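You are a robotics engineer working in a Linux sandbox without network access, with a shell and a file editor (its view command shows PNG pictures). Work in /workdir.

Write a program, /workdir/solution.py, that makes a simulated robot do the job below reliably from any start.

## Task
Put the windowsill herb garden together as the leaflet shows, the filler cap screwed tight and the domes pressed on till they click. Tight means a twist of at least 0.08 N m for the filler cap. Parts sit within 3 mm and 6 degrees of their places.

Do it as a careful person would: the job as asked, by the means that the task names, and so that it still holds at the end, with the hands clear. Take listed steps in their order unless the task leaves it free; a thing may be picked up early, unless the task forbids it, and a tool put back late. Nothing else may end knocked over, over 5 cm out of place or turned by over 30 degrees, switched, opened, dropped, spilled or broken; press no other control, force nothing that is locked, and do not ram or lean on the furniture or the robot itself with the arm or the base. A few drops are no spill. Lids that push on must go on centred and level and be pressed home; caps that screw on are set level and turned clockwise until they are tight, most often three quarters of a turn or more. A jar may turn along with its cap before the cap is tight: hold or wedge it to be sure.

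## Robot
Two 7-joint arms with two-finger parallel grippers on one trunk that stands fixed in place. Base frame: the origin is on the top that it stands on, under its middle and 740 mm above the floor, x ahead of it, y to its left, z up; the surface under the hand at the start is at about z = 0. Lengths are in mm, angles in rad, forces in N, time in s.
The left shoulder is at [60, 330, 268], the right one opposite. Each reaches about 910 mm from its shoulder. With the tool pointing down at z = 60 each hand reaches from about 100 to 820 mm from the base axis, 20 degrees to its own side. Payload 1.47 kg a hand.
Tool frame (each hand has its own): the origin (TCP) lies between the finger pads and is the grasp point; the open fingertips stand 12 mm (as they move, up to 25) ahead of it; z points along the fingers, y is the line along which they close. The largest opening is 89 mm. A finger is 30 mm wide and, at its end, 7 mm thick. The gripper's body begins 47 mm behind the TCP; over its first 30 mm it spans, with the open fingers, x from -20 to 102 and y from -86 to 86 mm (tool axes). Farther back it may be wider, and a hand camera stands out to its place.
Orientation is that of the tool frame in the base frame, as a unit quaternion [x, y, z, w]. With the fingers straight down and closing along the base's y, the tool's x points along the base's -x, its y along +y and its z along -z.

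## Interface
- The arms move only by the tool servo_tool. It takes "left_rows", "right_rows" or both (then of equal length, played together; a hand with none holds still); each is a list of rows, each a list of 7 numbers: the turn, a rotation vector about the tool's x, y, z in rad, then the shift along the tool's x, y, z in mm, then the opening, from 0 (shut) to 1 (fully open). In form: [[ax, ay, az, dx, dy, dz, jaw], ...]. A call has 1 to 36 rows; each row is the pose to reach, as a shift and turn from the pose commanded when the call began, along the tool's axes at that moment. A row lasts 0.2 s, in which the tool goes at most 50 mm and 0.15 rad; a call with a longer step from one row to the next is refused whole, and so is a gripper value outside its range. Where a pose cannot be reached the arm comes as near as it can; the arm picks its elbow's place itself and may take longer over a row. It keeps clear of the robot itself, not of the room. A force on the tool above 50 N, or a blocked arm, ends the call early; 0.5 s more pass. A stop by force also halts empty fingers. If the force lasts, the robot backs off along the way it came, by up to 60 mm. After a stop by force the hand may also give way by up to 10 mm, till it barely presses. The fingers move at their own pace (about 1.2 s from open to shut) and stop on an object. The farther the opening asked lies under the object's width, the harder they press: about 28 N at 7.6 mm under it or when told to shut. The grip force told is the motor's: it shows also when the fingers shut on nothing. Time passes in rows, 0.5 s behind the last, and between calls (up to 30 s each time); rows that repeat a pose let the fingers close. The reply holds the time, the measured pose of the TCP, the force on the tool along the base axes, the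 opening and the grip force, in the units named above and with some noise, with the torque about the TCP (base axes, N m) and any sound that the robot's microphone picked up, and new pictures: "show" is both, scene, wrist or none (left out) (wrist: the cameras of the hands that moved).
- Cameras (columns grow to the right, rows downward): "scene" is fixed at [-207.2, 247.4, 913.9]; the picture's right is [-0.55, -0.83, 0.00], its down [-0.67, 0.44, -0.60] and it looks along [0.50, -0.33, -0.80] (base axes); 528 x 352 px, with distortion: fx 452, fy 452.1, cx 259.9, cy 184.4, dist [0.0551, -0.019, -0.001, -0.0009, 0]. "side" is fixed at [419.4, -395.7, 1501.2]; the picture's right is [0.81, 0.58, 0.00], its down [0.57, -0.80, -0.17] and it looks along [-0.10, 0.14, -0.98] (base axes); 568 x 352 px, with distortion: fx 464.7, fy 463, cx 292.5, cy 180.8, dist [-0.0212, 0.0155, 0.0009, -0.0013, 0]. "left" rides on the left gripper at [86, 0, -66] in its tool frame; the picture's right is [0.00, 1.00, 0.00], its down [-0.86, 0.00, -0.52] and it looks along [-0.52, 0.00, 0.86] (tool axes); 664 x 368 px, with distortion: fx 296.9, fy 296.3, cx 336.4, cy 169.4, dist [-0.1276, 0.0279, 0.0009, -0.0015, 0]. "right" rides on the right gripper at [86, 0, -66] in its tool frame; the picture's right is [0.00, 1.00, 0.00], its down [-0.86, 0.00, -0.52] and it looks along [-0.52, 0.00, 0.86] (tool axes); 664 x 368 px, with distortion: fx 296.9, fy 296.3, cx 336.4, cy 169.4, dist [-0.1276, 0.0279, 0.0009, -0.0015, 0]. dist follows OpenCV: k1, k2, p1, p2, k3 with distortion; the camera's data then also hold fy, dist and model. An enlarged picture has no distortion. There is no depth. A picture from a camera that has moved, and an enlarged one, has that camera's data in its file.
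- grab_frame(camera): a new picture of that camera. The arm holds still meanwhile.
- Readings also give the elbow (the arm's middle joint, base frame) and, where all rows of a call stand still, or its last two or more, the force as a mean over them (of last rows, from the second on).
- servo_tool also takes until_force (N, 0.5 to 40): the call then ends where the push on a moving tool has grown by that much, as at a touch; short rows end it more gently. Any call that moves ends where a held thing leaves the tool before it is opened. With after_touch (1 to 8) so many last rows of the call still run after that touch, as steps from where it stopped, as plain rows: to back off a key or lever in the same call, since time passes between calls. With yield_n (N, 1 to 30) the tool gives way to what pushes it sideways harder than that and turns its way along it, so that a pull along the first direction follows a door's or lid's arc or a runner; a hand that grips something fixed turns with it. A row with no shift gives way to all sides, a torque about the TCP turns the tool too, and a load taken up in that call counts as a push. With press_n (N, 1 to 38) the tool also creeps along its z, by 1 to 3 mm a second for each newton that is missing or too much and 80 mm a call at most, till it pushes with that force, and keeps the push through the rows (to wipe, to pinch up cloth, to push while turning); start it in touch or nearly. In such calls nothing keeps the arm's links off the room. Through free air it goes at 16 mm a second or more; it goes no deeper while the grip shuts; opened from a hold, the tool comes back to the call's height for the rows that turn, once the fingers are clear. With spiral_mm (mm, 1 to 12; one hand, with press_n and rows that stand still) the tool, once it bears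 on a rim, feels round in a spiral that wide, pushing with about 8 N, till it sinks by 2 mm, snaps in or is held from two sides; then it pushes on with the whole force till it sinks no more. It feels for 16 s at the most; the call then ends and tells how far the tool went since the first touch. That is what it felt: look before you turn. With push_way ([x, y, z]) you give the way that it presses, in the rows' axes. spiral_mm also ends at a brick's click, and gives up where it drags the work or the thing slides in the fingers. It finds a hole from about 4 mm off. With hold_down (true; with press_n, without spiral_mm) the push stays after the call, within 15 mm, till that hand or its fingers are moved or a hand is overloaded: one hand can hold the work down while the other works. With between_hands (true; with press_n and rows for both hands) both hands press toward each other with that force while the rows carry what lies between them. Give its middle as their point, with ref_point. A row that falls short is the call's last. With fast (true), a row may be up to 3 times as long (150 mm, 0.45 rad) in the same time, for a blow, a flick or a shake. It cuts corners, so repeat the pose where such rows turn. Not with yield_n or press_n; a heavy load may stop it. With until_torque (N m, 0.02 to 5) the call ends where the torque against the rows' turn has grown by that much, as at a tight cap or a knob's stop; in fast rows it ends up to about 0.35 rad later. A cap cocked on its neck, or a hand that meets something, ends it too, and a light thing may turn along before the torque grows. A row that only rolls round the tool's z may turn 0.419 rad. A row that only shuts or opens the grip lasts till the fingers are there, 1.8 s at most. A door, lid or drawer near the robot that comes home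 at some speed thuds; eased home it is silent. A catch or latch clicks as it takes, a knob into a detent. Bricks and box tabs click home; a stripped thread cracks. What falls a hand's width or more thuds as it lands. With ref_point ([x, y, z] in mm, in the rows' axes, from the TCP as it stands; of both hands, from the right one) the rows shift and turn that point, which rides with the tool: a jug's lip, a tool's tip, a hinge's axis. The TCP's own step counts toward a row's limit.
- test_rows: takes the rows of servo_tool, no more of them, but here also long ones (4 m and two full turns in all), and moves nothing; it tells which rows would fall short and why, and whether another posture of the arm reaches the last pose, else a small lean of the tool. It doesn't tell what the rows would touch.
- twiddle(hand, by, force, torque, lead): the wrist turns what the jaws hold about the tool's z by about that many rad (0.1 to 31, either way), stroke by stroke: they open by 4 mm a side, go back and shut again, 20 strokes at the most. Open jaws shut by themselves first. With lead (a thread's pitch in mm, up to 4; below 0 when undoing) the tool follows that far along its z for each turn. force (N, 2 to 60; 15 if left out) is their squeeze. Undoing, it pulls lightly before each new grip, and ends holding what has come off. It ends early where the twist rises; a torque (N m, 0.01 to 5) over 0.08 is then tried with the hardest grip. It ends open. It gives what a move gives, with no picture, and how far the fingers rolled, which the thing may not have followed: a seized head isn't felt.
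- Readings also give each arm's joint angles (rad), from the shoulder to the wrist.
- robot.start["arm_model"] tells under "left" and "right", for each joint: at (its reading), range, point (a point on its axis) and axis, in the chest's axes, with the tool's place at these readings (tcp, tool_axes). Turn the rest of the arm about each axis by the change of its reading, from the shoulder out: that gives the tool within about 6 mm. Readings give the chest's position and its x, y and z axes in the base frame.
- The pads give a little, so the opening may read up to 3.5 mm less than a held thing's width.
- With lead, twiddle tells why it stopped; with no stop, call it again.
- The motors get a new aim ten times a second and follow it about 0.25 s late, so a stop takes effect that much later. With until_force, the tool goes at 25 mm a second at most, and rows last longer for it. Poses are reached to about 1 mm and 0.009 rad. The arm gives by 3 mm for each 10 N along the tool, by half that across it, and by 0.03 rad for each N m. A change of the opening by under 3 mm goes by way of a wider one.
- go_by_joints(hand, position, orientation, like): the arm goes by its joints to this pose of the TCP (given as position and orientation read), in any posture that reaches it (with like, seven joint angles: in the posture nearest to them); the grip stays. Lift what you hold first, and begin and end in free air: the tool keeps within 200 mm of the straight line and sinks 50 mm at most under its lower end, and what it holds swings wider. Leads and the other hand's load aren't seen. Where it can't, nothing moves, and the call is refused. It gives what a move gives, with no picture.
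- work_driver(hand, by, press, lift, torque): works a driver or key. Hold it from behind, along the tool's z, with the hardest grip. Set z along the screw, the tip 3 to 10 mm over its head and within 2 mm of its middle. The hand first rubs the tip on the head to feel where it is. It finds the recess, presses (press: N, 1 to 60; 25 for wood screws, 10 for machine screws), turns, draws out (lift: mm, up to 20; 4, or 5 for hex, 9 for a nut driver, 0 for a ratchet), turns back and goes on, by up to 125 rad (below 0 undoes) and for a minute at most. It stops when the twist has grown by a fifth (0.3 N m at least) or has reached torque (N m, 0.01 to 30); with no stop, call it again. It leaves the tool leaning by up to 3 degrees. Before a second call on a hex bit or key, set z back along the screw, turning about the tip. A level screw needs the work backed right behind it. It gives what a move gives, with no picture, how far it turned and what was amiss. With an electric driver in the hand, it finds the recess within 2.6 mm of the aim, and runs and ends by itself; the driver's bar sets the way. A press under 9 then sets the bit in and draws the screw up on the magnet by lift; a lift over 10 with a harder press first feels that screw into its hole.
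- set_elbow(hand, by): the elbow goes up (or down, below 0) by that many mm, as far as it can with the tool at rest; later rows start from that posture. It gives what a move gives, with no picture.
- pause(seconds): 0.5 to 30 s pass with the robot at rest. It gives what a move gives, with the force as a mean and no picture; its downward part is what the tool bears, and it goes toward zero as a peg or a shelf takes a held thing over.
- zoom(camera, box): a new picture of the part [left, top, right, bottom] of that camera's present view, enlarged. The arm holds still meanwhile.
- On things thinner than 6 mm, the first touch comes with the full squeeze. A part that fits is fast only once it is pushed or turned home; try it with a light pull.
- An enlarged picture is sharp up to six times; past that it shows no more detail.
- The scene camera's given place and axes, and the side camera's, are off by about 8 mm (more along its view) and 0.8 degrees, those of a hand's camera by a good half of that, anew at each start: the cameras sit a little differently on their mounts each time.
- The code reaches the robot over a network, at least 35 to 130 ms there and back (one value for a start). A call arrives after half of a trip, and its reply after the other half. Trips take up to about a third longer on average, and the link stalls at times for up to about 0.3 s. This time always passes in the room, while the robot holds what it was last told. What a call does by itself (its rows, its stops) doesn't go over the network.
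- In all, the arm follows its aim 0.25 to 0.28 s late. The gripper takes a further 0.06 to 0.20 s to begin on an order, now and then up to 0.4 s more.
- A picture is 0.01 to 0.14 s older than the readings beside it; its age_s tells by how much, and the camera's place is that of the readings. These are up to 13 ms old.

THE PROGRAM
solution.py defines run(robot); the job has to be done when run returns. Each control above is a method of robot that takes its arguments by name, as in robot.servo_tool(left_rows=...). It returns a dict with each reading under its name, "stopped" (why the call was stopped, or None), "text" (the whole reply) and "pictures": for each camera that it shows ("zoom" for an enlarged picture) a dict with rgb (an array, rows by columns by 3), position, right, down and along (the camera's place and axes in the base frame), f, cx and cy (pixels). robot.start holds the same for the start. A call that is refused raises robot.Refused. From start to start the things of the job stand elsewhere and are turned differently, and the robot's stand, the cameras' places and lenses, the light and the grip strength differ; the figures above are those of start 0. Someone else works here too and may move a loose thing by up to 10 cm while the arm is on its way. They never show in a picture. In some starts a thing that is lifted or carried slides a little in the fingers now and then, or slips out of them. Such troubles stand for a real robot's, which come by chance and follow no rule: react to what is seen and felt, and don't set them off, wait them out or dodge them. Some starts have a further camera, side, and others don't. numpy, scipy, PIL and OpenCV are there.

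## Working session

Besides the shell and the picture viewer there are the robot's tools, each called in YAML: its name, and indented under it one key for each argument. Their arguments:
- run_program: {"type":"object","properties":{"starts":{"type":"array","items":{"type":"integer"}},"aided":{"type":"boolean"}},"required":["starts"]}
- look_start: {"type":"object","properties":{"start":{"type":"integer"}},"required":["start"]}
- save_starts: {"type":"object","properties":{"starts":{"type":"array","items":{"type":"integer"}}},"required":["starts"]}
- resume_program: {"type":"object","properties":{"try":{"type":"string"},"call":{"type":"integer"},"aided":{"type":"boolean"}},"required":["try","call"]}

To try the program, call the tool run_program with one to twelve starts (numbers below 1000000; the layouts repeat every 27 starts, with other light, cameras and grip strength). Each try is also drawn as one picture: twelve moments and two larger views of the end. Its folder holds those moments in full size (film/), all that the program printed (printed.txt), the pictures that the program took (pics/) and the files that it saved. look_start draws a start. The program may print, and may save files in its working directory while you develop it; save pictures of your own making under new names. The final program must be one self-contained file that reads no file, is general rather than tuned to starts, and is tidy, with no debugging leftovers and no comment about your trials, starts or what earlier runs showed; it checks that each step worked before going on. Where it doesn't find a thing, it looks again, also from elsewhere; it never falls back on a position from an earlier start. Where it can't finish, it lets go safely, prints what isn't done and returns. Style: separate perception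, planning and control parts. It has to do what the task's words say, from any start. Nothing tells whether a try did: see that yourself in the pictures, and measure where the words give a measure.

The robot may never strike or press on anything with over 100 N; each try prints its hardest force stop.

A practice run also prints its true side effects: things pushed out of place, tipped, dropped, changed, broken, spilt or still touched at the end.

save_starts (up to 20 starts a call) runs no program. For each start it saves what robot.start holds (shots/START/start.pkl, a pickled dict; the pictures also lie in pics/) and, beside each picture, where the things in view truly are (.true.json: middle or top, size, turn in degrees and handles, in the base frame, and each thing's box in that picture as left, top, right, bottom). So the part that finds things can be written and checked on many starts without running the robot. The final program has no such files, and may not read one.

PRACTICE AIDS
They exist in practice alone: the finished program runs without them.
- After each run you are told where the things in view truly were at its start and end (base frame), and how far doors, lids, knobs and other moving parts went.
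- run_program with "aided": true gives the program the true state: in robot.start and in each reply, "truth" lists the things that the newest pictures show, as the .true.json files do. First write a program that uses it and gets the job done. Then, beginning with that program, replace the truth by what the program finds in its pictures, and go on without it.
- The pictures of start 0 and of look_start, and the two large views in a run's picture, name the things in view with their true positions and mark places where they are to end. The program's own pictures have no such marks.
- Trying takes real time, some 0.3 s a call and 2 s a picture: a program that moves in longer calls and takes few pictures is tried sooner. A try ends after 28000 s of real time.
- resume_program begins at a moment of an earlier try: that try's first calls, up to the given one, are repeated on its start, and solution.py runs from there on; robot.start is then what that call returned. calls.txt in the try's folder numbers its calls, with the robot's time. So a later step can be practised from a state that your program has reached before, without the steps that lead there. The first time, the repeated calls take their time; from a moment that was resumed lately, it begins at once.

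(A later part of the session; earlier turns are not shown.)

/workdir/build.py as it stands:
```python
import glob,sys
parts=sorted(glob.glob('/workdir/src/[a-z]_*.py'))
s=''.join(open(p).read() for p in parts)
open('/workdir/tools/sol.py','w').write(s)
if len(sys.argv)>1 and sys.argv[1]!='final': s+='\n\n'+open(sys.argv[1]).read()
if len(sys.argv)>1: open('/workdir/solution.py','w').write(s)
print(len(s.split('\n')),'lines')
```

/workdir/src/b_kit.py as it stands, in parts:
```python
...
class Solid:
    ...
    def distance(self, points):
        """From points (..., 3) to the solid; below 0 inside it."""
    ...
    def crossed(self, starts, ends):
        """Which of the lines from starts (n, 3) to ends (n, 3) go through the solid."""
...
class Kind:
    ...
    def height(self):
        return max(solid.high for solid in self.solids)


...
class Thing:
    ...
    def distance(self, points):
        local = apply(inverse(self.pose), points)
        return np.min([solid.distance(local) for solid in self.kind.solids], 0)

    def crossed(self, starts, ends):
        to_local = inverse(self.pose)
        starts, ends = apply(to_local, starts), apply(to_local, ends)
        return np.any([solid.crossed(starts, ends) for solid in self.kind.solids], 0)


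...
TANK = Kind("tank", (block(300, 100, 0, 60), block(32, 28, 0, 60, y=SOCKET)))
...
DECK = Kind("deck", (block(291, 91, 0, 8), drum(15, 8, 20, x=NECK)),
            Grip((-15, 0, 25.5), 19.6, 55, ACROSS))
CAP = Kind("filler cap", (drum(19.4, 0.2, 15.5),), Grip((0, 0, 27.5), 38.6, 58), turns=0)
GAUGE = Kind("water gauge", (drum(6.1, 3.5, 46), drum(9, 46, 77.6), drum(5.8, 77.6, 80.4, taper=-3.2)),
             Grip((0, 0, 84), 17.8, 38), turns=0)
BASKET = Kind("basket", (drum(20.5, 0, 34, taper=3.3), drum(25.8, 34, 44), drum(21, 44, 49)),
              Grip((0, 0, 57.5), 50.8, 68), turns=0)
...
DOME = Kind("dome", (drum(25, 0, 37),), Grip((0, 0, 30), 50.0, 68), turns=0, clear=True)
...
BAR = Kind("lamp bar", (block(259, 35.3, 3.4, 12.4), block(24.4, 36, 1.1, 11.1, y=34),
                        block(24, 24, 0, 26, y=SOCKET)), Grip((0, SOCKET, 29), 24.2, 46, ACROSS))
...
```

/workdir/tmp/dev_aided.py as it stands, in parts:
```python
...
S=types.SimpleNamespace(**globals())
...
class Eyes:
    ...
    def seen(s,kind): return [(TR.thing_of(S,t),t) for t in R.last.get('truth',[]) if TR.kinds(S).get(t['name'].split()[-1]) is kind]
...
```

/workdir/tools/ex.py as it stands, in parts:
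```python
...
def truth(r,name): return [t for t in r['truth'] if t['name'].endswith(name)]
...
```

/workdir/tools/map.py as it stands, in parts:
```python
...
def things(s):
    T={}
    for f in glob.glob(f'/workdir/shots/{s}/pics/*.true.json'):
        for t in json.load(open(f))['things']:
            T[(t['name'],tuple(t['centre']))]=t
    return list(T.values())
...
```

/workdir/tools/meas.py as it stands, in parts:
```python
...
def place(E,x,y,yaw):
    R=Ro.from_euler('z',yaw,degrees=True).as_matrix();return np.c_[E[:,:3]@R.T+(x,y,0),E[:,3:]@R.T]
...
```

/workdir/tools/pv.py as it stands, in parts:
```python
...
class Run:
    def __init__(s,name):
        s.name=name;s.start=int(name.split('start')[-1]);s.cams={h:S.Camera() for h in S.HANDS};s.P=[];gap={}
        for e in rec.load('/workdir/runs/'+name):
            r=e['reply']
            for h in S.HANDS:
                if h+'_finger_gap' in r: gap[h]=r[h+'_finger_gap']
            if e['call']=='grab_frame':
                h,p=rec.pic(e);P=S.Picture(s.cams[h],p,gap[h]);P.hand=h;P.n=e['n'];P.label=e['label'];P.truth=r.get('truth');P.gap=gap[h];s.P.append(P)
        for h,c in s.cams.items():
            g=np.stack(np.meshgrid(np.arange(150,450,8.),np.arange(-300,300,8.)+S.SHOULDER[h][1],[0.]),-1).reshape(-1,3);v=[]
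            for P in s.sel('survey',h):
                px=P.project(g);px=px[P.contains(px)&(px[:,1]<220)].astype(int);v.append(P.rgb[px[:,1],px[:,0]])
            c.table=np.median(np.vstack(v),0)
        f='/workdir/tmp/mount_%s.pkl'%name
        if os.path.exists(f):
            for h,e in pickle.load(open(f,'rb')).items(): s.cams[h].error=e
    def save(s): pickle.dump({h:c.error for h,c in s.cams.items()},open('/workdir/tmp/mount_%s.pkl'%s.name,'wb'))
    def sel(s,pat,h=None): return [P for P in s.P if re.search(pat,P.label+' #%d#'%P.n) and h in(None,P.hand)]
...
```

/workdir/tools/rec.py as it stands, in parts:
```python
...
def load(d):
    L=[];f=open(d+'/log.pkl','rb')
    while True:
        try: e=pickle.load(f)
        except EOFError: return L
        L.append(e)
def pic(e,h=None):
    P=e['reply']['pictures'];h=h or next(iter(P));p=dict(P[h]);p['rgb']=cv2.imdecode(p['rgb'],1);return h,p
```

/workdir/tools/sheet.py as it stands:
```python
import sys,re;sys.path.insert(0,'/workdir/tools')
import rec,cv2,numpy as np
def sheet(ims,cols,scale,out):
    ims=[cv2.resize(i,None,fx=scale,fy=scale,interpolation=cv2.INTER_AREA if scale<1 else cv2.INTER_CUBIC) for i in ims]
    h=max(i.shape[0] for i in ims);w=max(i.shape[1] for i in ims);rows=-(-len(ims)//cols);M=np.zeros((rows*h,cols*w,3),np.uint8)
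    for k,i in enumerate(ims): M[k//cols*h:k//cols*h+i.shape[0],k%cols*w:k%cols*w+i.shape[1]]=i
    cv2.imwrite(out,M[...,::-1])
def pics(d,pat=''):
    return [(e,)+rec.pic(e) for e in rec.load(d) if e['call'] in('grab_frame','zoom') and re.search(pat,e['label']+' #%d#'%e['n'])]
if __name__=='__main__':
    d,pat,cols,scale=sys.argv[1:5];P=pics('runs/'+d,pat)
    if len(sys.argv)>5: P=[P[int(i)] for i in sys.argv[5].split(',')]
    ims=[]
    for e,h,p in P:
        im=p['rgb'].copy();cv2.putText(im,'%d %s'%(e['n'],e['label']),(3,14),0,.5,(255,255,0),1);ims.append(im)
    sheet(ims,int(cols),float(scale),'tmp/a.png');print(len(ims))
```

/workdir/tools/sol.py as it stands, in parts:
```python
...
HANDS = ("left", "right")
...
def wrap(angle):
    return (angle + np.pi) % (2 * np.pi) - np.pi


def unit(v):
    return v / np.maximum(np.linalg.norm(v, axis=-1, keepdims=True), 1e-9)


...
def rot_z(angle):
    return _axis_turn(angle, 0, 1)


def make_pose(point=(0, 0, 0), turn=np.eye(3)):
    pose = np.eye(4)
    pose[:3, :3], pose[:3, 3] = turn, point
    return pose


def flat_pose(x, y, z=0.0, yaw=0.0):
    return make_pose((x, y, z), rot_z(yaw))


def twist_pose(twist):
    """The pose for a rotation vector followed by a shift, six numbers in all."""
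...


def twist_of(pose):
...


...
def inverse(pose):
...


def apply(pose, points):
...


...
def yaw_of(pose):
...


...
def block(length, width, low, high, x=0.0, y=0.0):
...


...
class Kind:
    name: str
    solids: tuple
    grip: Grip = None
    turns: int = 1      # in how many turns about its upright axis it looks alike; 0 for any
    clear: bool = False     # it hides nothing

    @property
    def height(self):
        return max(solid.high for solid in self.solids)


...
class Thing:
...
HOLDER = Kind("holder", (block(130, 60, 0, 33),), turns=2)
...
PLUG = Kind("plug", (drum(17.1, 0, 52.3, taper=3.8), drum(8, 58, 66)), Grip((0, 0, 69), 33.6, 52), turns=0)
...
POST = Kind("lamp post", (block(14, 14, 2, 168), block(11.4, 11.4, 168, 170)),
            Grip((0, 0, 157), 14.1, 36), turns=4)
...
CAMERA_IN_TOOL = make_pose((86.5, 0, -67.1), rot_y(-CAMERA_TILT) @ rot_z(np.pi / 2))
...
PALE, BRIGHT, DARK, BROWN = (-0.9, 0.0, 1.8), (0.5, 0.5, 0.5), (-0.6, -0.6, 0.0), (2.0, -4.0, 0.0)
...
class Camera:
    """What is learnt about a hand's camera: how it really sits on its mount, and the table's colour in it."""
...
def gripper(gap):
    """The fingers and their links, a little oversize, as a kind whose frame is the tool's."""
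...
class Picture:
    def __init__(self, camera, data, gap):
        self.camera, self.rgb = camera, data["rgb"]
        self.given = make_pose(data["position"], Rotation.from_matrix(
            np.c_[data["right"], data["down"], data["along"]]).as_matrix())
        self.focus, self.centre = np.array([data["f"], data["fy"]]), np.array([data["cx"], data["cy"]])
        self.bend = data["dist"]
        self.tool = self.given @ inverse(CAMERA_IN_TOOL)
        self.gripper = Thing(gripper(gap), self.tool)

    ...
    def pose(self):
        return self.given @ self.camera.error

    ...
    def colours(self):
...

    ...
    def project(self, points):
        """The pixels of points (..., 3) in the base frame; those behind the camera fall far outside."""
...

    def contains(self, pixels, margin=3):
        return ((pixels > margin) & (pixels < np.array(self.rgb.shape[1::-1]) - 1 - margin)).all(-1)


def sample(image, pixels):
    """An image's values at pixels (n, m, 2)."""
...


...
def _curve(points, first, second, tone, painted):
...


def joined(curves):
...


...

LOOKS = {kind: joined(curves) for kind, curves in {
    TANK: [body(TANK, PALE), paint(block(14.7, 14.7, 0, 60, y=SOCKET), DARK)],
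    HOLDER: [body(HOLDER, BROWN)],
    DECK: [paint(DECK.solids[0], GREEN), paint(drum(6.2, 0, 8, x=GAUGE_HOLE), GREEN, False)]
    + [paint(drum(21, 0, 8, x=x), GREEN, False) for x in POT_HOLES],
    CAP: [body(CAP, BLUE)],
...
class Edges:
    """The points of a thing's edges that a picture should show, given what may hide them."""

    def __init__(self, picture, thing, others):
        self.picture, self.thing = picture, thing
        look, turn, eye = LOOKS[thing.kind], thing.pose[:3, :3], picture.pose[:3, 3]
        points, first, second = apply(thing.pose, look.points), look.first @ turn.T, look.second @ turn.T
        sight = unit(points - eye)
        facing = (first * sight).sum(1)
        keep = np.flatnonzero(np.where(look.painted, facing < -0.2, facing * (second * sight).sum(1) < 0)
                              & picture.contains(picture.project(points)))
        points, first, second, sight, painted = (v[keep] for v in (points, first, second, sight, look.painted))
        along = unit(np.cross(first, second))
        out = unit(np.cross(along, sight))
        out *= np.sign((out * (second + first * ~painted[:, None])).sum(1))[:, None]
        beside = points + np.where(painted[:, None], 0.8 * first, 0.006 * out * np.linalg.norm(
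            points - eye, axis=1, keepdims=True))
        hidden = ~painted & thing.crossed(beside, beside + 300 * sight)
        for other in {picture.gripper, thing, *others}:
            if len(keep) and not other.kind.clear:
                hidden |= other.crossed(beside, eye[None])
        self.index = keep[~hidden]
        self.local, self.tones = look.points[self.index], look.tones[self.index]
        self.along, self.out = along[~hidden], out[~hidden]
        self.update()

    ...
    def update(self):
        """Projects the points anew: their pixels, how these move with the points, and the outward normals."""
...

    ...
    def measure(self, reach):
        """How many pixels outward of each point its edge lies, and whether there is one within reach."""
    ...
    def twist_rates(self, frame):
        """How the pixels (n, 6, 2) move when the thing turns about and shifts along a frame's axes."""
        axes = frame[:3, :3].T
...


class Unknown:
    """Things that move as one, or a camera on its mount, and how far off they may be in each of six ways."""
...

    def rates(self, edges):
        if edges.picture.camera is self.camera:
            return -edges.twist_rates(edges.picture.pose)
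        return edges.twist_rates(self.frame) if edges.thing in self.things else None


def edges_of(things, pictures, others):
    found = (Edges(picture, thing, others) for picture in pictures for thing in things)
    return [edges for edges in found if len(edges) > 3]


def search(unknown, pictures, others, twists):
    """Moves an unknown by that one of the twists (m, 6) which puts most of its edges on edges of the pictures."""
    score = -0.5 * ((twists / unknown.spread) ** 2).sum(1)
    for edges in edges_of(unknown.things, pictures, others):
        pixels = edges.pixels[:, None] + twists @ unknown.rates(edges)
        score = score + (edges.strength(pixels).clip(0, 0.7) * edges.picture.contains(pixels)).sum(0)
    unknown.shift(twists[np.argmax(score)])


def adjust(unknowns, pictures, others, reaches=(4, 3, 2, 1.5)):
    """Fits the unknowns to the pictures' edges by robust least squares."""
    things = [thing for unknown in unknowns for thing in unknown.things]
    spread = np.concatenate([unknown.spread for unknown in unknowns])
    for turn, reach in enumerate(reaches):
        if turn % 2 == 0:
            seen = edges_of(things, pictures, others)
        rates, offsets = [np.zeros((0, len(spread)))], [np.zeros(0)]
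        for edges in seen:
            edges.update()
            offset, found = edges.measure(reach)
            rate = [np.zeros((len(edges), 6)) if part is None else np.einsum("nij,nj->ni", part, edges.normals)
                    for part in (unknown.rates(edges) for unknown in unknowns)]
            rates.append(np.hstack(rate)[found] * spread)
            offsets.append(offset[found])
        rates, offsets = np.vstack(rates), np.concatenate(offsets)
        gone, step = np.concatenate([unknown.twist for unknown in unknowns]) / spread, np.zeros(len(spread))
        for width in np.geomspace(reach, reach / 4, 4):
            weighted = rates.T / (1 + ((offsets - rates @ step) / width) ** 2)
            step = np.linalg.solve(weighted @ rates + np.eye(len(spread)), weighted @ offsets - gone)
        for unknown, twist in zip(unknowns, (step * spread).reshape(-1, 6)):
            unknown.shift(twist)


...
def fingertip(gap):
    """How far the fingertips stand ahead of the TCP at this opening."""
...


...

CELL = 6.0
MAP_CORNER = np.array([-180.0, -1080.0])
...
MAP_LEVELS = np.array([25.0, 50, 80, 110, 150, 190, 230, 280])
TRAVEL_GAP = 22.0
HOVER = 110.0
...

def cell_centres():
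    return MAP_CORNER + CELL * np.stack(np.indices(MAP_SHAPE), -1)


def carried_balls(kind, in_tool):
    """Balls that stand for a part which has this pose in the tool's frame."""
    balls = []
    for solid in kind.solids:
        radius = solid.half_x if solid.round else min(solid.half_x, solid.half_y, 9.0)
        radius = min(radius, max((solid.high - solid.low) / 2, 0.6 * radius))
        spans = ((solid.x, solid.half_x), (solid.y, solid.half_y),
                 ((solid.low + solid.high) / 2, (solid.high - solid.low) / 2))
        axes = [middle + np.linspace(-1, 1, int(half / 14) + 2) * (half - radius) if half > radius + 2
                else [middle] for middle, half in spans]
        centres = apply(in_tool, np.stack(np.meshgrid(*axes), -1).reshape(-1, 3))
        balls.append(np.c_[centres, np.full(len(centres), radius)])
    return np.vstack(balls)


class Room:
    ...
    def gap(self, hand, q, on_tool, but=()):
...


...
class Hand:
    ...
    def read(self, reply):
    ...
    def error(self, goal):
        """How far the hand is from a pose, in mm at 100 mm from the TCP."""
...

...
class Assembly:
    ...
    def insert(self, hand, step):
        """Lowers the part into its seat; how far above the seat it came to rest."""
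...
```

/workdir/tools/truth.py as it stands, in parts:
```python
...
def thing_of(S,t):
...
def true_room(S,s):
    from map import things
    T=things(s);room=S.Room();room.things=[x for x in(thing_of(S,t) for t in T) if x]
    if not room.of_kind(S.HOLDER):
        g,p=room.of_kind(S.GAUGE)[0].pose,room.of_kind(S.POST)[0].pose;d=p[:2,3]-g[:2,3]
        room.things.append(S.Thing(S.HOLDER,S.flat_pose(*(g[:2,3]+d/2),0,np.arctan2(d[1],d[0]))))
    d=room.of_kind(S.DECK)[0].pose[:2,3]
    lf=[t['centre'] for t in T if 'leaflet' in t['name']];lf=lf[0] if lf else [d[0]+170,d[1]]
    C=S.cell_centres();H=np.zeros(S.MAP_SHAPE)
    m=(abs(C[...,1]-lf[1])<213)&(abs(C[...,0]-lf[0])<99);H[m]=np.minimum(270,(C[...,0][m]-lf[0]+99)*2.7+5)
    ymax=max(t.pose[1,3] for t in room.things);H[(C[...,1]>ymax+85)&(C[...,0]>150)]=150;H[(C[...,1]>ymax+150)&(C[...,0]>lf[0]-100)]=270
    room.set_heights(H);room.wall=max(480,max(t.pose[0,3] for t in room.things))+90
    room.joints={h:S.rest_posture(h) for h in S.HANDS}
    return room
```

View /workdir/tmp/a.png

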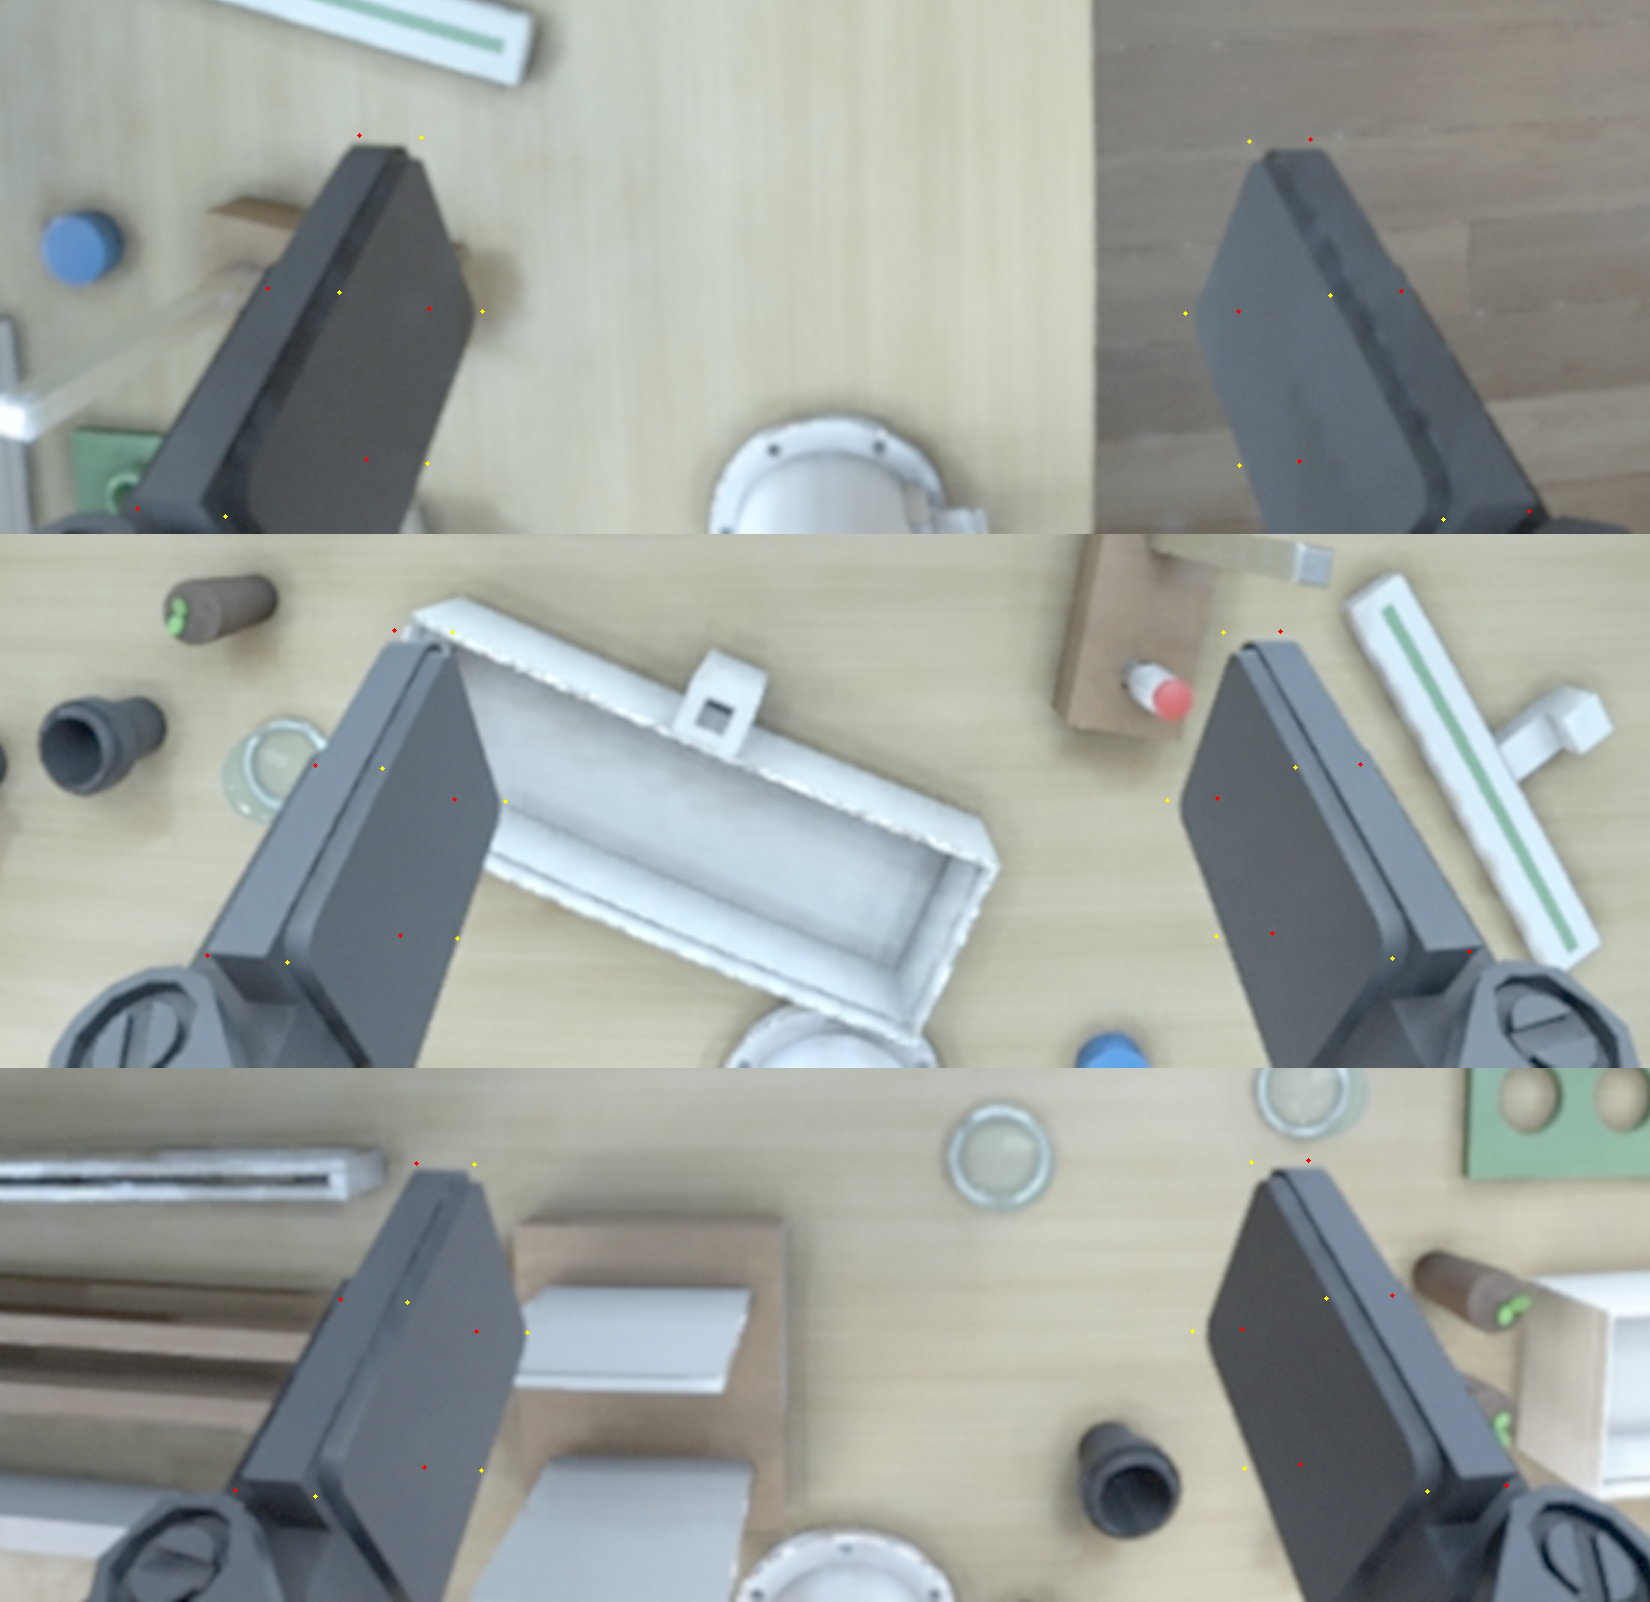

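```bash
cd /workdir && cat > tmp/fing1.py <<'E'
import sys,pickle;sys.path.insert(0,'tools')
from pv import *
from sol import *
for s in(0,1,2,3,4,5,9,13):
    st=pickle.load(open('shots/%d/start.pkl'%s,'rb'));o=[]
    for h in HANDS:
        T=make_pose(st[h+'_position'],Rotation.from_quat(st[h+'_orientation']).as_matrix());P=Picture(Camera(),st['pictures'][h],89)
        o.append(twist_of(inverse(T)@P.tool)*[57,57,57,1,1,1])
    print(s,*o,st['pictures']['left']['rgb'].shape,st['pictures']['left']['f'])
def finger_curves(gap,p):
    tip=fingertip(gap);C=[]
    from sol import _curve
    for sd in(-1,1):
        z=np.linspace(tip-36,tip-4,14);y=gap/2
        C.append(_curve(np.c_[np.full(14,p[0]),np.full(14,sd*(y+p[1])),z],[1.,0,0],[0,sd,0.],DARK,False))
        C.append(_curve(np.c_[np.full(14,-p[0]),np.full(14,sd*(y+p[2])),z],[-1.,0,0],[0,-sd,0.],DARK,False))
        C.append(_curve(np.c_[np.linspace(-11,11,12),np.full(12,sd*(y+p[2])),np.full(12,tip-p[3])],[0,0,1.],[0,-sd,0.],DARK,False))
        C.append(_curve(np.c_[np.full(5,p[0]),sd*(y+np.linspace(2.5,5.5,5)),np.full(5,tip-p[4])],[0,0,1.],[1,0,0.],DARK,False))
    return C
p=[14,7,0.3,1.5,1]
for name in('011_start0','011_start2','011_start3','011_start4'):
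    R=Run(name)
    for h in HANDS:
        out=[]
        for i in range(8):
            o=[]
            for P in R.sel('survey',h):
                K=Kind('f',(block(1,1,900,901),));LOOKS[K]=finger_curves(88.8,p)[i];P.gripper=Thing(K,P.tool)
                e=Edges(P,P.gripper,());a,f=e.measure(6);o+=list(a[f])
            out.append(np.median(o))
        print(name,h,np.array(out),twist_of(R.cams[h].error)*[57,57,57,1,1,1])
E
python3 tmp/fing1.py
```

```text
0 [ 0.04  0.02  0.06  0.99  0.07 -0.34] [-0.02  0.02  0.01  0.03  0.71 -0.27] (368, 664, 3) 296.9
1 [-0.04 -0.    0.04 -0.2  -0.72 -0.  ] [-0.02 -0.02  0.05  0.27 -0.15  0.26] (368, 664, 3) 296.9
2 [ 0.04 -0.06  0.01 -0.17  0.84 -0.19] [ 0.02 -0.01 -0.06 -0.35 -0.31  0.21] (368, 664, 3) 296.9
3 [-0.01  0.01 -0.03 -0.73 -0.11 -0.46] [-0.06  0.01  0.03  0.11 -0.48  0.21] (368, 664, 3) 296.9
4 [ 0.02 -0.05 -0.01 -0.16  0.79 -0.18] [ 0.04 -0.03 -0.01 -0.43 -0.23  0.36] (368, 664, 3) 296.9
5 [ 0.05  0.03  0.02  0.03 -0.89  0.04] [ 0.04  0.01  0.01  0.52 -0.07  0.12] (368, 664, 3) 296.9
9 [ 0.04  0.04 -0.08  0.45  1.18 -0.54] [ 0.03  0.04 -0.18 -0.65  0.17  0.16] (368, 664, 3) 296.9
13 [ 0.03 -0.02  0.02 -0.12  0.74  0.17] [-0.01 -0.02 -0.08 -0.35  0.03  0.2 ] (368, 664, 3) 296.9
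011_start0 left [ 5.52 -0.87 -1.1   1.05  3.85  3.99  3.6   1.13] [ 0.2   0.34 -0.15  1.93  0.76  1.86]
011_start0 right [3.97 1.44 1.47 1.65 4.84 0.53 0.5  1.58] [-0.05 -0.05 -0.3  -0.68 -1.27 12.54]
011_start2 left [4.02 0.28 0.68 2.14 3.16 1.2  1.34 2.08] [-0.35  0.13 -0.16  0.81 -4.91 -5.66]
011_start2 right [ 4.89  2.62  1.62  0.64  4.92 -0.13 -0.65  0.99] [-0.23  0.14 -0.1  -1.3   1.57  5.27]
011_start3 left [ 4.61  2.94  3.04  2.07  5.88 -0.88 -0.53  1.75] [-0.57 -0.61  0.15 -2.66  1.43  5.78]
011_start3 right [4.08 1.24 0.58 0.86 3.37 1.56 0.74 0.86] [0.23 0.39 0.08 1.64 1.45 3.74]
011_start4 left [4.66 0.03 0.74 2.85 4.5  0.54 0.99 2.45] [-0.09  0.21 -0.25 -1.61 -4.4  -4.18]
011_start4 right [3.75 1.06 0.63 1.36 4.54 0.2  0.   1.44] [-0.15 -0.14  0.01 -0.46 -1.27  1.99]
```

```bash
cd /workdir && cat > tmp/fing2.py <<'E'
import sys,pickle;sys.path.insert(0,'tools')
from pv import *
from sol import *
for name in('011_start0','011_start3'):
    L=rec.load('runs/'+name);last={};D={h:[] for h in HANDS};idle=[]
    for e in L:
        r=e['reply']
        for h in HANDS:
            if h+'_position' in r: last[h]=make_pose(r[h+'_position'],Rotation.from_quat(r[h+'_orientation']).as_matrix());q=r[h+'_joint angles']
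        if 3<e['n']<13 and 'right_position' in r: idle.append(r['right_position'])
        if e['call']=='grab_frame':
            h,p=rec.pic(e);P=Picture(Camera(),p,89);D[h].append(np.r_[twist_of(inverse(last[h])@P.tool)[3:],P.tool[:3,3]-last[h][:3,3]])
    print(np.array(idle).T)
    for h in HANDS: d=np.array(D[h]);print(name,h,len(d),'mean',d.mean(0),'sd',d.std(0))
    print(np.array(D['right'])[:14,3:].T)
print([k for k in p if k!='rgb'],p['position'],p['right'],p.get('age_s'));print([e['reply']['text'] for e in L if e['call']=='grab_frame'][3])
E
python3 tmp/fing2.py
```

```text
[[ 100.2  100.2  100.3  100.3  100.2]
 [-749.5 -749.6 -749.5 -749.4 -749.5]
 [ 378.   378.1  378.   378.1  378. ]]
011_start0 left 15 mean [ 0.11  0.63 -0.43 -0.97 -0.13  0.4 ] sd [0.47 0.64 0.26 0.26 0.19 0.27]
011_start0 right 65 mean [-0.15 -0.16 -0.1  -0.05  0.55  0.11] sd [0.46 0.36 0.22 0.19 0.21 0.22]
[[-0.08  0.01  0.44  0.13 -0.1  -0.07 -0.12 -0.23 -0.17 -0.    0.27 -0.1   0.37 -0.1 ]
 [ 0.95  0.85  0.63  0.23  0.3   0.36  0.63  0.46  0.35  0.48  0.71  0.61  0.26  0.55]
 [ 0.44 -0.09  0.32  0.27  0.45  0.23 -0.01  0.15  0.27  0.01 -0.05 -0.04  0.37 -0.23]]
[[ 100.   100.   100.2  100.1  100.1]
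 [-750.1 -750.1 -750.  -750.  -750.1]
 [ 377.8  377.9  377.8  377.9  377.9]]
011_start3 left 40 mean [ 0.33 -0.53 -0.28  0.91 -0.33  0.35] sd [0.59 0.54 0.29 0.21 0.23 0.22]
011_start3 right 42 mean [ 0.06  0.16  0.1  -0.15 -0.28 -0.08] sd [0.24 0.27 0.23 0.16 0.21 0.22]
[[ 0.01  0.06  0.27 -0.03 -0.36 -0.   -0.37 -0.06 -0.24  0.    0.06  0.03 -0.32 -0.33]
 [ 0.21  0.   -0.55 -0.67 -0.73 -0.25 -0.25 -0.01 -0.16 -0.31  0.   -0.19  0.07 -0.09]
 [-0.01 -0.19  0.21 -0.13 -0.3  -0.04 -0.12 -0.47 -0.1   0.01  0.14  0.11  0.02 -0.08]]
['position', 'right', 'down', 'along', 'f', 'cx', 'cy', 'fy', 'dist', 'model', 'age_s'] [ 352.9 -208.6  378.2] [-0. -1.  0.] 0.039
taken
```

```bash
cd /workdir && python3 - <<'E'
p='src/c_camera.py';s=open(p).read()
a=s.index('    def __init__(self, camera, data, gap):');b=s.index('    @property\n    def pose(self):')
s=s[:a]+'''    """A hand camera's picture, placed by the TCP's reading so that sight and motion agree."""

    def __init__(self, camera, data, tcp, gap):
        self.camera, self.rgb = camera, data["rgb"]
        turn = Rotation.from_matrix(np.c_[data["right"], data["down"], data["along"]]).as_matrix()
        self.tool = make_pose(tcp, turn @ CAMERA_IN_TOOL[:3, :3].T)
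        self.focus, self.centre = np.array([data["f"], data["fy"]]), np.array([data["cx"], data["cy"]])
        self.bend = data["dist"]
        self.gripper = Thing(gripper(gap), self.tool)

'''+s[b:]
s=s.replace("return self.given @ self.camera.error","return self.tool @ CAMERA_IN_TOOL @ self.camera.error")
open(p,'w').write(s)
p='tools/pv.py';s=open(p).read()
s=s.replace("gap={}","gap={};tcp={}").replace("gap[h]=r[h+'_finger_gap']","gap[h]=r[h+'_finger_gap'];tcp[h]=r[h+'_position']").replace("S.Picture(s.cams[h],p,gap[h])","S.Picture(s.cams[h],p,tcp[h],gap[h])")
open(p,'w').write(s)
E
python3 build.py; cat > tmp/calall.py <<'E'
"""reference mounts from all pictures + truth; each hand has a free base offset"""
import sys,time;sys.path.insert(0,'tools')
from pv import *
from sol import *
for name in sys.argv[1:]:
    R=Run(name)
    for h,c in R.cams.items():
        E=[]
        for P in R.P:
            if P.hand!=h or not P.truth or 'setback' in P.label: continue
            T=[(TR.thing_of(S,t),t) for t in P.truth];T=[(x,t) for x,t in T if x]
            for x,t in T:
                held=np.linalg.norm(np.array(t['centre'])-P.tool[:3,3])<130 and P.label.startswith('put_in')
                if t['tilt']<=1 and not held and x.kind not in(POST,HOLDER) and (x.kind is not PLUG or x.pose[2,3]<5):
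                    e=Edges(P,x,[y for y,_ in T])
                    if len(e)>8: E.append(e)
        off=np.zeros(3)
        for reach in(5,4,3,2,2,1.5):
            J=[];o=[]
            for e in E:
                e.update();a,f=e.measure(reach);J.append(-np.c_[np.einsum('nij,nj->ni',e.twist_rates(e.picture.pose),e.normals),np.einsum('nij,nj->ni',e.rates,e.normals)][f]);o.append(a[f])
            J=np.vstack(J);o=np.concatenate(o);d=np.zeros(9)
            for _ in range(4): w=1/(1+((o-J@d)/(reach/3))**2);d=np.linalg.solve(J.T*w@J+np.diag([0]*6+[20]*3),J.T*w@o-np.r_[[0]*6,20*off])
            c.error=c.error@twist_pose(d[:6]);off+=d[6:]
            for P in R.P:
                if P.hand==h: P.tool[:3,3]+=d[6:]
        print(name,h,len(o),'mad %.2f'%np.median(abs(o)),twist_of(c.error)*[57,57,57,1,1,1],'off',off)
    R.save()
E
python3 tmp/calall.py 011_start0 011_start2 011_start3 011_start4 011_start6 011_start9 011_start17 011_start7; sed -i '/^for s in(0,1,2/,/^    print(s,/d; s/for name in(.*/for name in ["011_start%d"%i for i in (0,2,3,4,6,9,17)]:/; s/p=\[14,7,/p=[14,8,/' tmp/fing1.py; python3 tmp/fing1.py | cut -c1-80
```

```text
1331 lines
011_start0 left 5250 mad 0.31 [ 0.2   0.28 -0.14  3.1   1.08  0.94] off [ 0.01 -0.24 -0.52]
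011_start0 right 21243 mad 0.41 [ 0.04 -0.07 -0.32 -0.65 -0.47 11.91] off [ 0.08 -0.1  -0.61]
011_start2 left 9491 mad 0.37 [-0.22  0.13 -0.17  0.9  -3.81 -6.06] off [-0.39  0.16 -0.5 ]
011_start2 right 15797 mad 0.34 [-0.16  0.19 -0.07 -1.57  1.82  5.1 ] off [-0.23  0.24 -0.36]
011_start3 left 11983 mad 0.34 [-0.41 -0.58  0.14 -3.47  2.25  5.41] off [ 0.11 -0.32  0.  ]
011_start3 right 16523 mad 0.33 [0.22 0.38 0.07 1.87 1.45 3.83] off [ 0.09 -0.22 -0.1 ]
011_start4 left 8419 mad 0.31 [ 0.01  0.14 -0.3  -1.39 -3.18 -4.05] off [-0.14 -0.06 -0.25]
011_start4 right 12502 mad 0.38 [-0.06 -0.15  0.02 -0.4  -0.77  1.88] off [-0.06  0.06 -0.19]
011_start6 left 18132 mad 0.40 [ 0.31  0.12  0.32 -2.75 -1.79 -1.95] off [ 0.17  0.03 -0.01]
011_start6 right 15619 mad 0.33 [-0.33  0.14 -0.14 -1.18  2.48  5.05] off [0.15 0.17 0.06]
011_start9 left 21646 mad 0.40 [ 0.15 -0.01  0.16 -2.14  0.39  1.  ] off [ 0.09 -0.07 -0.51]
011_start9 right 5667 mad 0.41 [ 0.18 -0.07  0.    1.38  0.18 12.38] off [ 0.26  0.05 -0.29]
011_start17 left 1555 mad 0.25 [ 0.2  -0.01 -0.19 -0.11  4.02  2.74] off [-0.11  0.13  0.01]
011_start17 right 29385 mad 0.38 [ 0.25 -0.2   0.22  4.28 -6.98  0.16] off [ 0.16  0.05 -0.37]
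011_start7 left 9183 mad 0.40 [-0.21  0.09 -0.71 -4.25 -4.36  3.67] off [-0.27  0.32 -0.17]
011_start7 right 11233 mad 0.38 [-0.22 -0.01  0.32 -1.96  2.2   0.49] off [-0.03  0.41 -0.08]
011_start0 left [ 2.35  1.6  -0.01 -0.37  4.03  1.05 -0.14 -0.18] [ 0.2   0.28 -
011_start0 right [ 2.62  1.9   0.01 -0.94  3.14  0.79 -0.91 -0.81] [ 0.04 -0.07 
011_start2 left [ 3.78  1.19  0.06 -0.21  4.07  1.52  0.21 -0.25] [-0.22  0.13 -
011_start2 right [ 2.67  2.09  0.94  0.26  3.37  0.51 -0.52  0.42] [-0.16  0.19 
011_start3 left [3.13 1.34 0.48 0.22 1.69 1.47 0.45 0.03] [-0.41 -0.58  0.14 -3.
011_start3 right [2.42 1.85 1.2  0.85 3.8  1.06 0.32 0.91] [0.22 0.38 0.07 1.87 
011_start4 left [4.18 1.39 0.42 0.21 4.   1.25 0.37 0.04] [ 0.01  0.14 -0.3  -1.
011_start4 right [ 3.45  1.46  0.45  0.39  4.16  0.42 -0.46  0.42] [-0.06 -0.15 
011_start6 left [3.74 1.43 1.   0.79 2.97 1.07 0.6  0.48] [ 0.31  0.12  0.32 -2.
011_start6 right [2.58 1.94 1.41 0.98 2.41 1.35 0.6  0.64] [-0.33  0.14 -0.14 -1
011_start9 left [ 3.7   0.97  0.08  0.07  2.57  1.17 -0.16 -0.41] [ 0.15 -0.01  
011_start9 right [ 2.19  1.39  0.63  0.49  2.67  1.28  0.15 -0.08] [ 0.18 -0.07 
011_start17 left [-1.54  5.38  3.09 -1.19  4.32 -1.57 -3.1  -1.14] [ 0.2  -0.01 
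011_start17 right [ 3.49  1.68  0.43 -0.    1.19  0.72 -0.12 -0.01] [ 0.25 -0.2 
```

```bash
cd /workdir && python3 - <<'E'
p='src/c_camera.py';s=open(p).read()
s=s.replace('''LOOKS = {kind: joined(curves) for kind, curves in {
''','''def finger_pad(side):
    """The far edge and the tip of an open finger's pad."""
    y, along = side * 44.6, np.linspace(0, 1, 16)[:, None]
    edges = (([-14.9, y, 7], [0, 0, -28], [-1.0, 0, 0]), ([-11, y, 10.7], [22, 0, 0], [0, 0, 1.0]))
    return joined([_curve(start + along * way, [0.0, -side, 0], out, DARK, True) for start, way, out in edges])


FINGERS = Kind("open fingers", ())
LOOKS = {kind: joined(curves) for kind, curves in {
    FINGERS: [finger_pad(-1), finger_pad(1)],
''')
s=s.replace("def __init__(self, picture, thing, others):\n        self.picture, self.thing","def __init__(self, picture, thing, hiding=()):\n        self.picture, self.thing")
s=s.replace('''        hidden = ~painted & thing.crossed(beside, beside + 300 * sight)
        for other in {picture.gripper, thing, *others}:
''','''        hidden = ~painted & thing.crossed(beside, beside + 300 * sight)
        for other in hiding:
''')
s=s.replace('''    def rates(self, edges):
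        if edges.picture.camera''','''    def edges(self, pictures, others):
        if self.camera:
            return [Edges(picture, Thing(FINGERS, picture.tool)) for picture in pictures
                    if picture.camera is self.camera]
        return edges_of(self.things, pictures, others)

    def rates(self, edges):
        if edges.picture.camera''')
s=s.replace("found = (Edges(picture, thing, others) for picture in pictures for thing in things)","found = (Edges(picture, thing, {picture.gripper, thing, *others}) for picture in pictures for thing in things)")
s=s.replace("for edges in edges_of(unknown.things, pictures, others):\n        pixels","for edges in unknown.edges(pictures, others):\n        pixels")
s=s.replace("    things = [thing for unknown in unknowns for thing in unknown.things]\n","")
s=s.replace("seen = edges_of(things, pictures, others)\n        rates","seen = [edges for unknown in unknowns for edges in unknown.edges(pictures, others)]\n        rates")
s=s.replace('''    def contains(self, pixels, margin=3):''','''    @property
    def eye(self):
        return self.pose[:3, 3]

    def contains(self, pixels, margin=3):''').replace("thing.pose[:3, :3], picture.pose[:3, 3]","thing.pose[:3, :3], picture.eye")
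open(p,'w').write(s)
p='src/f_planner.py';s=open(p).read()
a=s.index('CELL = 6.0');b=s.index('TRAVEL_GAP = ')
s=s[:a]+s[b:]
a=s.index('def cell_centres');b=s.index('def carried_balls')
s=s[:a]+s[b:]
open(p,'w').write(s)
E
cat > src/d_eyes.py <<'E'


# ======================================================================================
# Perception: the table from above, and finding things on it
# ======================================================================================

CELL = 4.0
MAP_CORNER = np.array([-180.0, -1080.0])
MAP_SHAPE = (240, 540)
MAP_LEVELS = np.array([25.0, 50, 80, 110, 150, 190, 230, 280])


def cell_centres():
    points = np.zeros(MAP_SHAPE + (3,))
    points[..., :2] = MAP_CORNER + CELL * np.stack(np.indices(MAP_SHAPE), -1)
    return points


class TopView:
    """A picture laid flat on the map of the table."""

    def __init__(self, picture):
        self.eye, points = picture.eye, cell_centres()
        pixels = picture.project(points)
        self.colours, self.seen = sample(picture.colours, pixels), picture.contains(pixels)
        self.seen[self.seen] = ~picture.gripper.crossed(points[self.seen], self.eye[None])

    def lifted(self, layer, height):
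        """A layer of the map as it would be if all that the picture shows lay at this height."""
        scale = self.eye[2] / max(self.eye[2] - height, 1)
        row, column = (1 - scale) * (self.eye[:2] - MAP_CORNER) / CELL
        return cv2.warpAffine(layer.astype(np.float32), np.array([[scale, 0, column], [0, scale, row]]),
                              MAP_SHAPE[::-1], flags=cv2.INTER_LINEAR | cv2.WARP_INVERSE_MAP)

    def tone(self, tone):
        """By how much each cell has more of a tone than the table."""
        more = self.colours @ np.float32(tone) / (self.colours.mean(-1) + 0.15) - sum(tone) / 1.15
        return more.clip(0, 0.6) * self.seen


def tone_map(views, height, tone):
    total = sum(view.lifted(view.tone(tone), height) for view in views)
    return total / np.maximum(sum(view.lifted(view.seen, height) for view in views), 1)


def border_filter(points, normals):
    """A filter for the map that answers to a fall along the normals at these points."""
    half = int(np.abs(points).max() / CELL) + 4
    bins = [CELL * (np.arange(-half, half + 2) - 0.5)] * 2
    inner, outer = (np.histogram2d(*(points + way * normals).T, bins)[0] for way in (-3, 3))
    return cv2.GaussianBlur(inner - outer, (0, 0), 0.6).astype(np.float32)


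def proposals(kind, views, count, base=0.0):
    """Upright poses at which the borders of a kind's top faces stand out in the views, the best first."""
    look = LOOKS[kind]
    top = look.first[:, 2] == 1
    points, normals = look.points[top], unit(look.second[top, :2])
    faces, face_of = np.unique(np.c_[points[:, 2], look.tones[top]], axis=0, return_inverse=True)
    maps = [tone_map(views, base + height, tone) for height, *tone in faces]
    best, best_yaw = np.zeros(MAP_SHAPE), np.zeros(MAP_SHAPE)
    for yaw in np.arange(0, 2 * np.pi / kind.turns, 0.07) if kind.turns else [0.0]:
        turn = rot_z(yaw)[:2, :2].T
        score = sum(cv2.filter2D(layer, -1, border_filter(points[face_of == i, :2] @ turn,
                                                          normals[face_of == i] @ turn))
                    for i, layer in enumerate(maps))
        best_yaw[score > best] = yaw
        best = np.maximum(best, score)
    cells = np.argwhere((best == ndimage.maximum_filter(best, 7)) & (best > 0.3 * best.max()))
    cells = cells[np.argsort(-best[tuple(cells.T)])[:count]]
    return [flat_pose(*(MAP_CORNER + CELL * cell), base, best_yaw[tuple(cell)]) for cell in cells]


def twist_grid(*ranges):
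    """All twists made of one value from each of six ranges."""
    return np.stack(np.meshgrid(*ranges), -1).reshape(-1, 6).astype(float)


def span(half, step):
    return np.arange(-half, half + step / 2, step)


def on_table(things, reach):
    """The unknown for things that may have slid by `reach` and turned about as much at their ends."""
    kind = things[0].kind
    return Unknown([0, 0, reach / (kind.solids[0].half_x + 50) * (kind.turns > 0), reach, reach, 0], things)


def track_down(things, pictures, others, reach):
    """Fits things that stand within `reach` of where they are thought to be."""
    unknown = on_table(things, reach)
    turn = unknown.spread[2]
    search(unknown, pictures, others, twist_grid(0, 0, span(turn, turn / 4) if things[0].kind.turns else 0,
                                                 span(reach, reach / 8), span(reach, reach / 8), 0))
    adjust([unknown], pictures, others, (3, 2, 1.5, 1.5))


def overlap(thing, other):
    """Whether two things would stand in the same place."""
    return any((b.distance(apply(a.pose, LOOKS[a.kind].points * [0.8, 0.8, 0.1] + [0, 0, 4])) < 0).any()
               for a, b in ((thing, other), (other, thing)))


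def calibrate_on_fingers(camera, pictures):
    unknown = Unknown([0.007, 0.007, 0.007, 5, 5, 8], camera=camera)
    search(unknown, pictures, (), twist_grid(0, 0, 0, span(12, 1), span(12, 1), span(21, 1.5)))
    adjust([unknown], pictures, (), (8, 6, 4, 2))
    return unknown
E
python3 - <<'E'
p='/workdir/tools/truth.py';s=open(p).read();s=s.replace("C=S.cell_centres();","C=S.cell_centres();");open(p,'w').write(s)
p='/workdir/src/b_kit.py';s=open(p).read()
s=s.replace("return np.any([solid.crossed(starts, ends) for solid in self.kind.solids], 0)","return np.any([solid.crossed(starts, ends) for solid in self.kind.solids], 0)");open(p,'w').write(s)
E
python3 build.py; ls runs; cat > tmp/det0.py <<'E'
import sys,time;sys.path.insert(0,'tools')
from pv import *
from sol import *
for name in sys.argv[1:]:
    R=Run(name);t0=time.time();T=TR.true_room(S,R.start%27).things;pics=R.sel('survey')
    for h,c in R.cams.items():
        ref=c.error;c.error=np.eye(4);calibrate_on_fingers(c,pics);d=inverse(ref)@c.error
        print(name,h,'tcp err',(apply(CAMERA_IN_TOOL@d@inverse(CAMERA_IN_TOOL),[0,0,0])),twist_of(d)[:3]*57)
    V=[TopView(P) for P in pics];print('t %.1f'%(time.time()-t0))
    for k in(TANK,DECK,BAR,HOLDER,CAP,GAUGE,BASKET,PLUG,DOME):
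        t0=time.time();pr=proposals(k,V,12,5*(k is GAUGE));o=[]
        for t in T:
            if t.kind is k:
                d=[distance(p,t.pose) for p in pr];i=int(np.argmin(d));o.append('#%d d%.0f'%(i,d[i])+(' a%.0f'%np.degrees(wrap(yaw_of(pr[i])-yaw_of(t.pose))) if k.turns else ''))
        print(k.name[-6:],*o,'(%.1fs)'%(time.time()-t0),end='; ')
    print()
E
python3 tmp/det0.py 011_start0 011_start2 011_start9
```

```text
1449 lines
002_start0
003_start0
004_start0
005_start0
006_start0
007_start0
008_start1
008_start2
008_start3
008_start7
009_start1
009_start10
009_start12
009_start17
009_start18
009_start3
009_start7
009_start9
010_start0
010_start19
010_start5
011_start0
011_start12
011_start17
011_start2
011_start3
011_start4
011_start5
011_start6
011_start7
011_start9
011_start0 left tcp err [ 0.03 -0.03  0.33] [-0.11 -0.05  0.08]
011_start0 right tcp err [-0.04 -0.19  0.52] [ 0.02 -0.01  0.04]
t 2.2
tank #0 d3 a0 (2.0s); deck #0 d3 a-0 (0.9s); mp bar #0 d1 a1 (3.6s); holder #7 d476 a104 (0.7s); er cap #0 d2 (0.1s);  gauge #1 d1 (0.1s); basket #1 d1 #2 d2 #0 d3 (0.3s); plug #1 d89 #1 d133 #0 d171 (0.1s); dome #2 d3 #0 d2 #1 d2 (0.1s); 
011_start2 left tcp err [0.21 0.06 0.15] [ 0.14 -0.01 -0.04]
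011_start2 right tcp err [-0.02 -0.31  0.13] [0.07 0.01 0.03]
t 2.4
tank #0 d3 a2 (2.0s); deck #0 d1 a-0 (1.0s); mp bar #0 d2 a-0 (3.2s); holder #5 d458 a59 (0.4s); er cap #0 d4 (0.0s);  gauge #0 d0 (0.1s); basket #1 d2 #2 d2 #0 d1 (0.1s); plug #0 d103 #0 d189 #1 d198 (0.0s); dome #2 d2 #1 d3 #0 d1 (0.1s); 
011_start9 left tcp err [-0.16 -0.08  0.31] [-0.06  0.15 -0.14]
011_start9 right tcp err [-0.06 -0.08  0.02] [-0.04  0.05 -0.1 ]
t 2.1
tank #0 d3 a-1 (1.9s); deck #0 d1 a-1 (0.9s); mp bar #0 d1 a2 (3.5s); holder #3 d577 a88 (0.5s); er cap #0 d2 (0.1s);  gauge #0 d1 (0.1s); basket #2 d3 #1 d1 #0 d2 (0.2s); plug #0 d122 #2 d100 #2 d106 (0.1s); dome #1 d4 #0 d1 #2 d1 (0.1s); 
```

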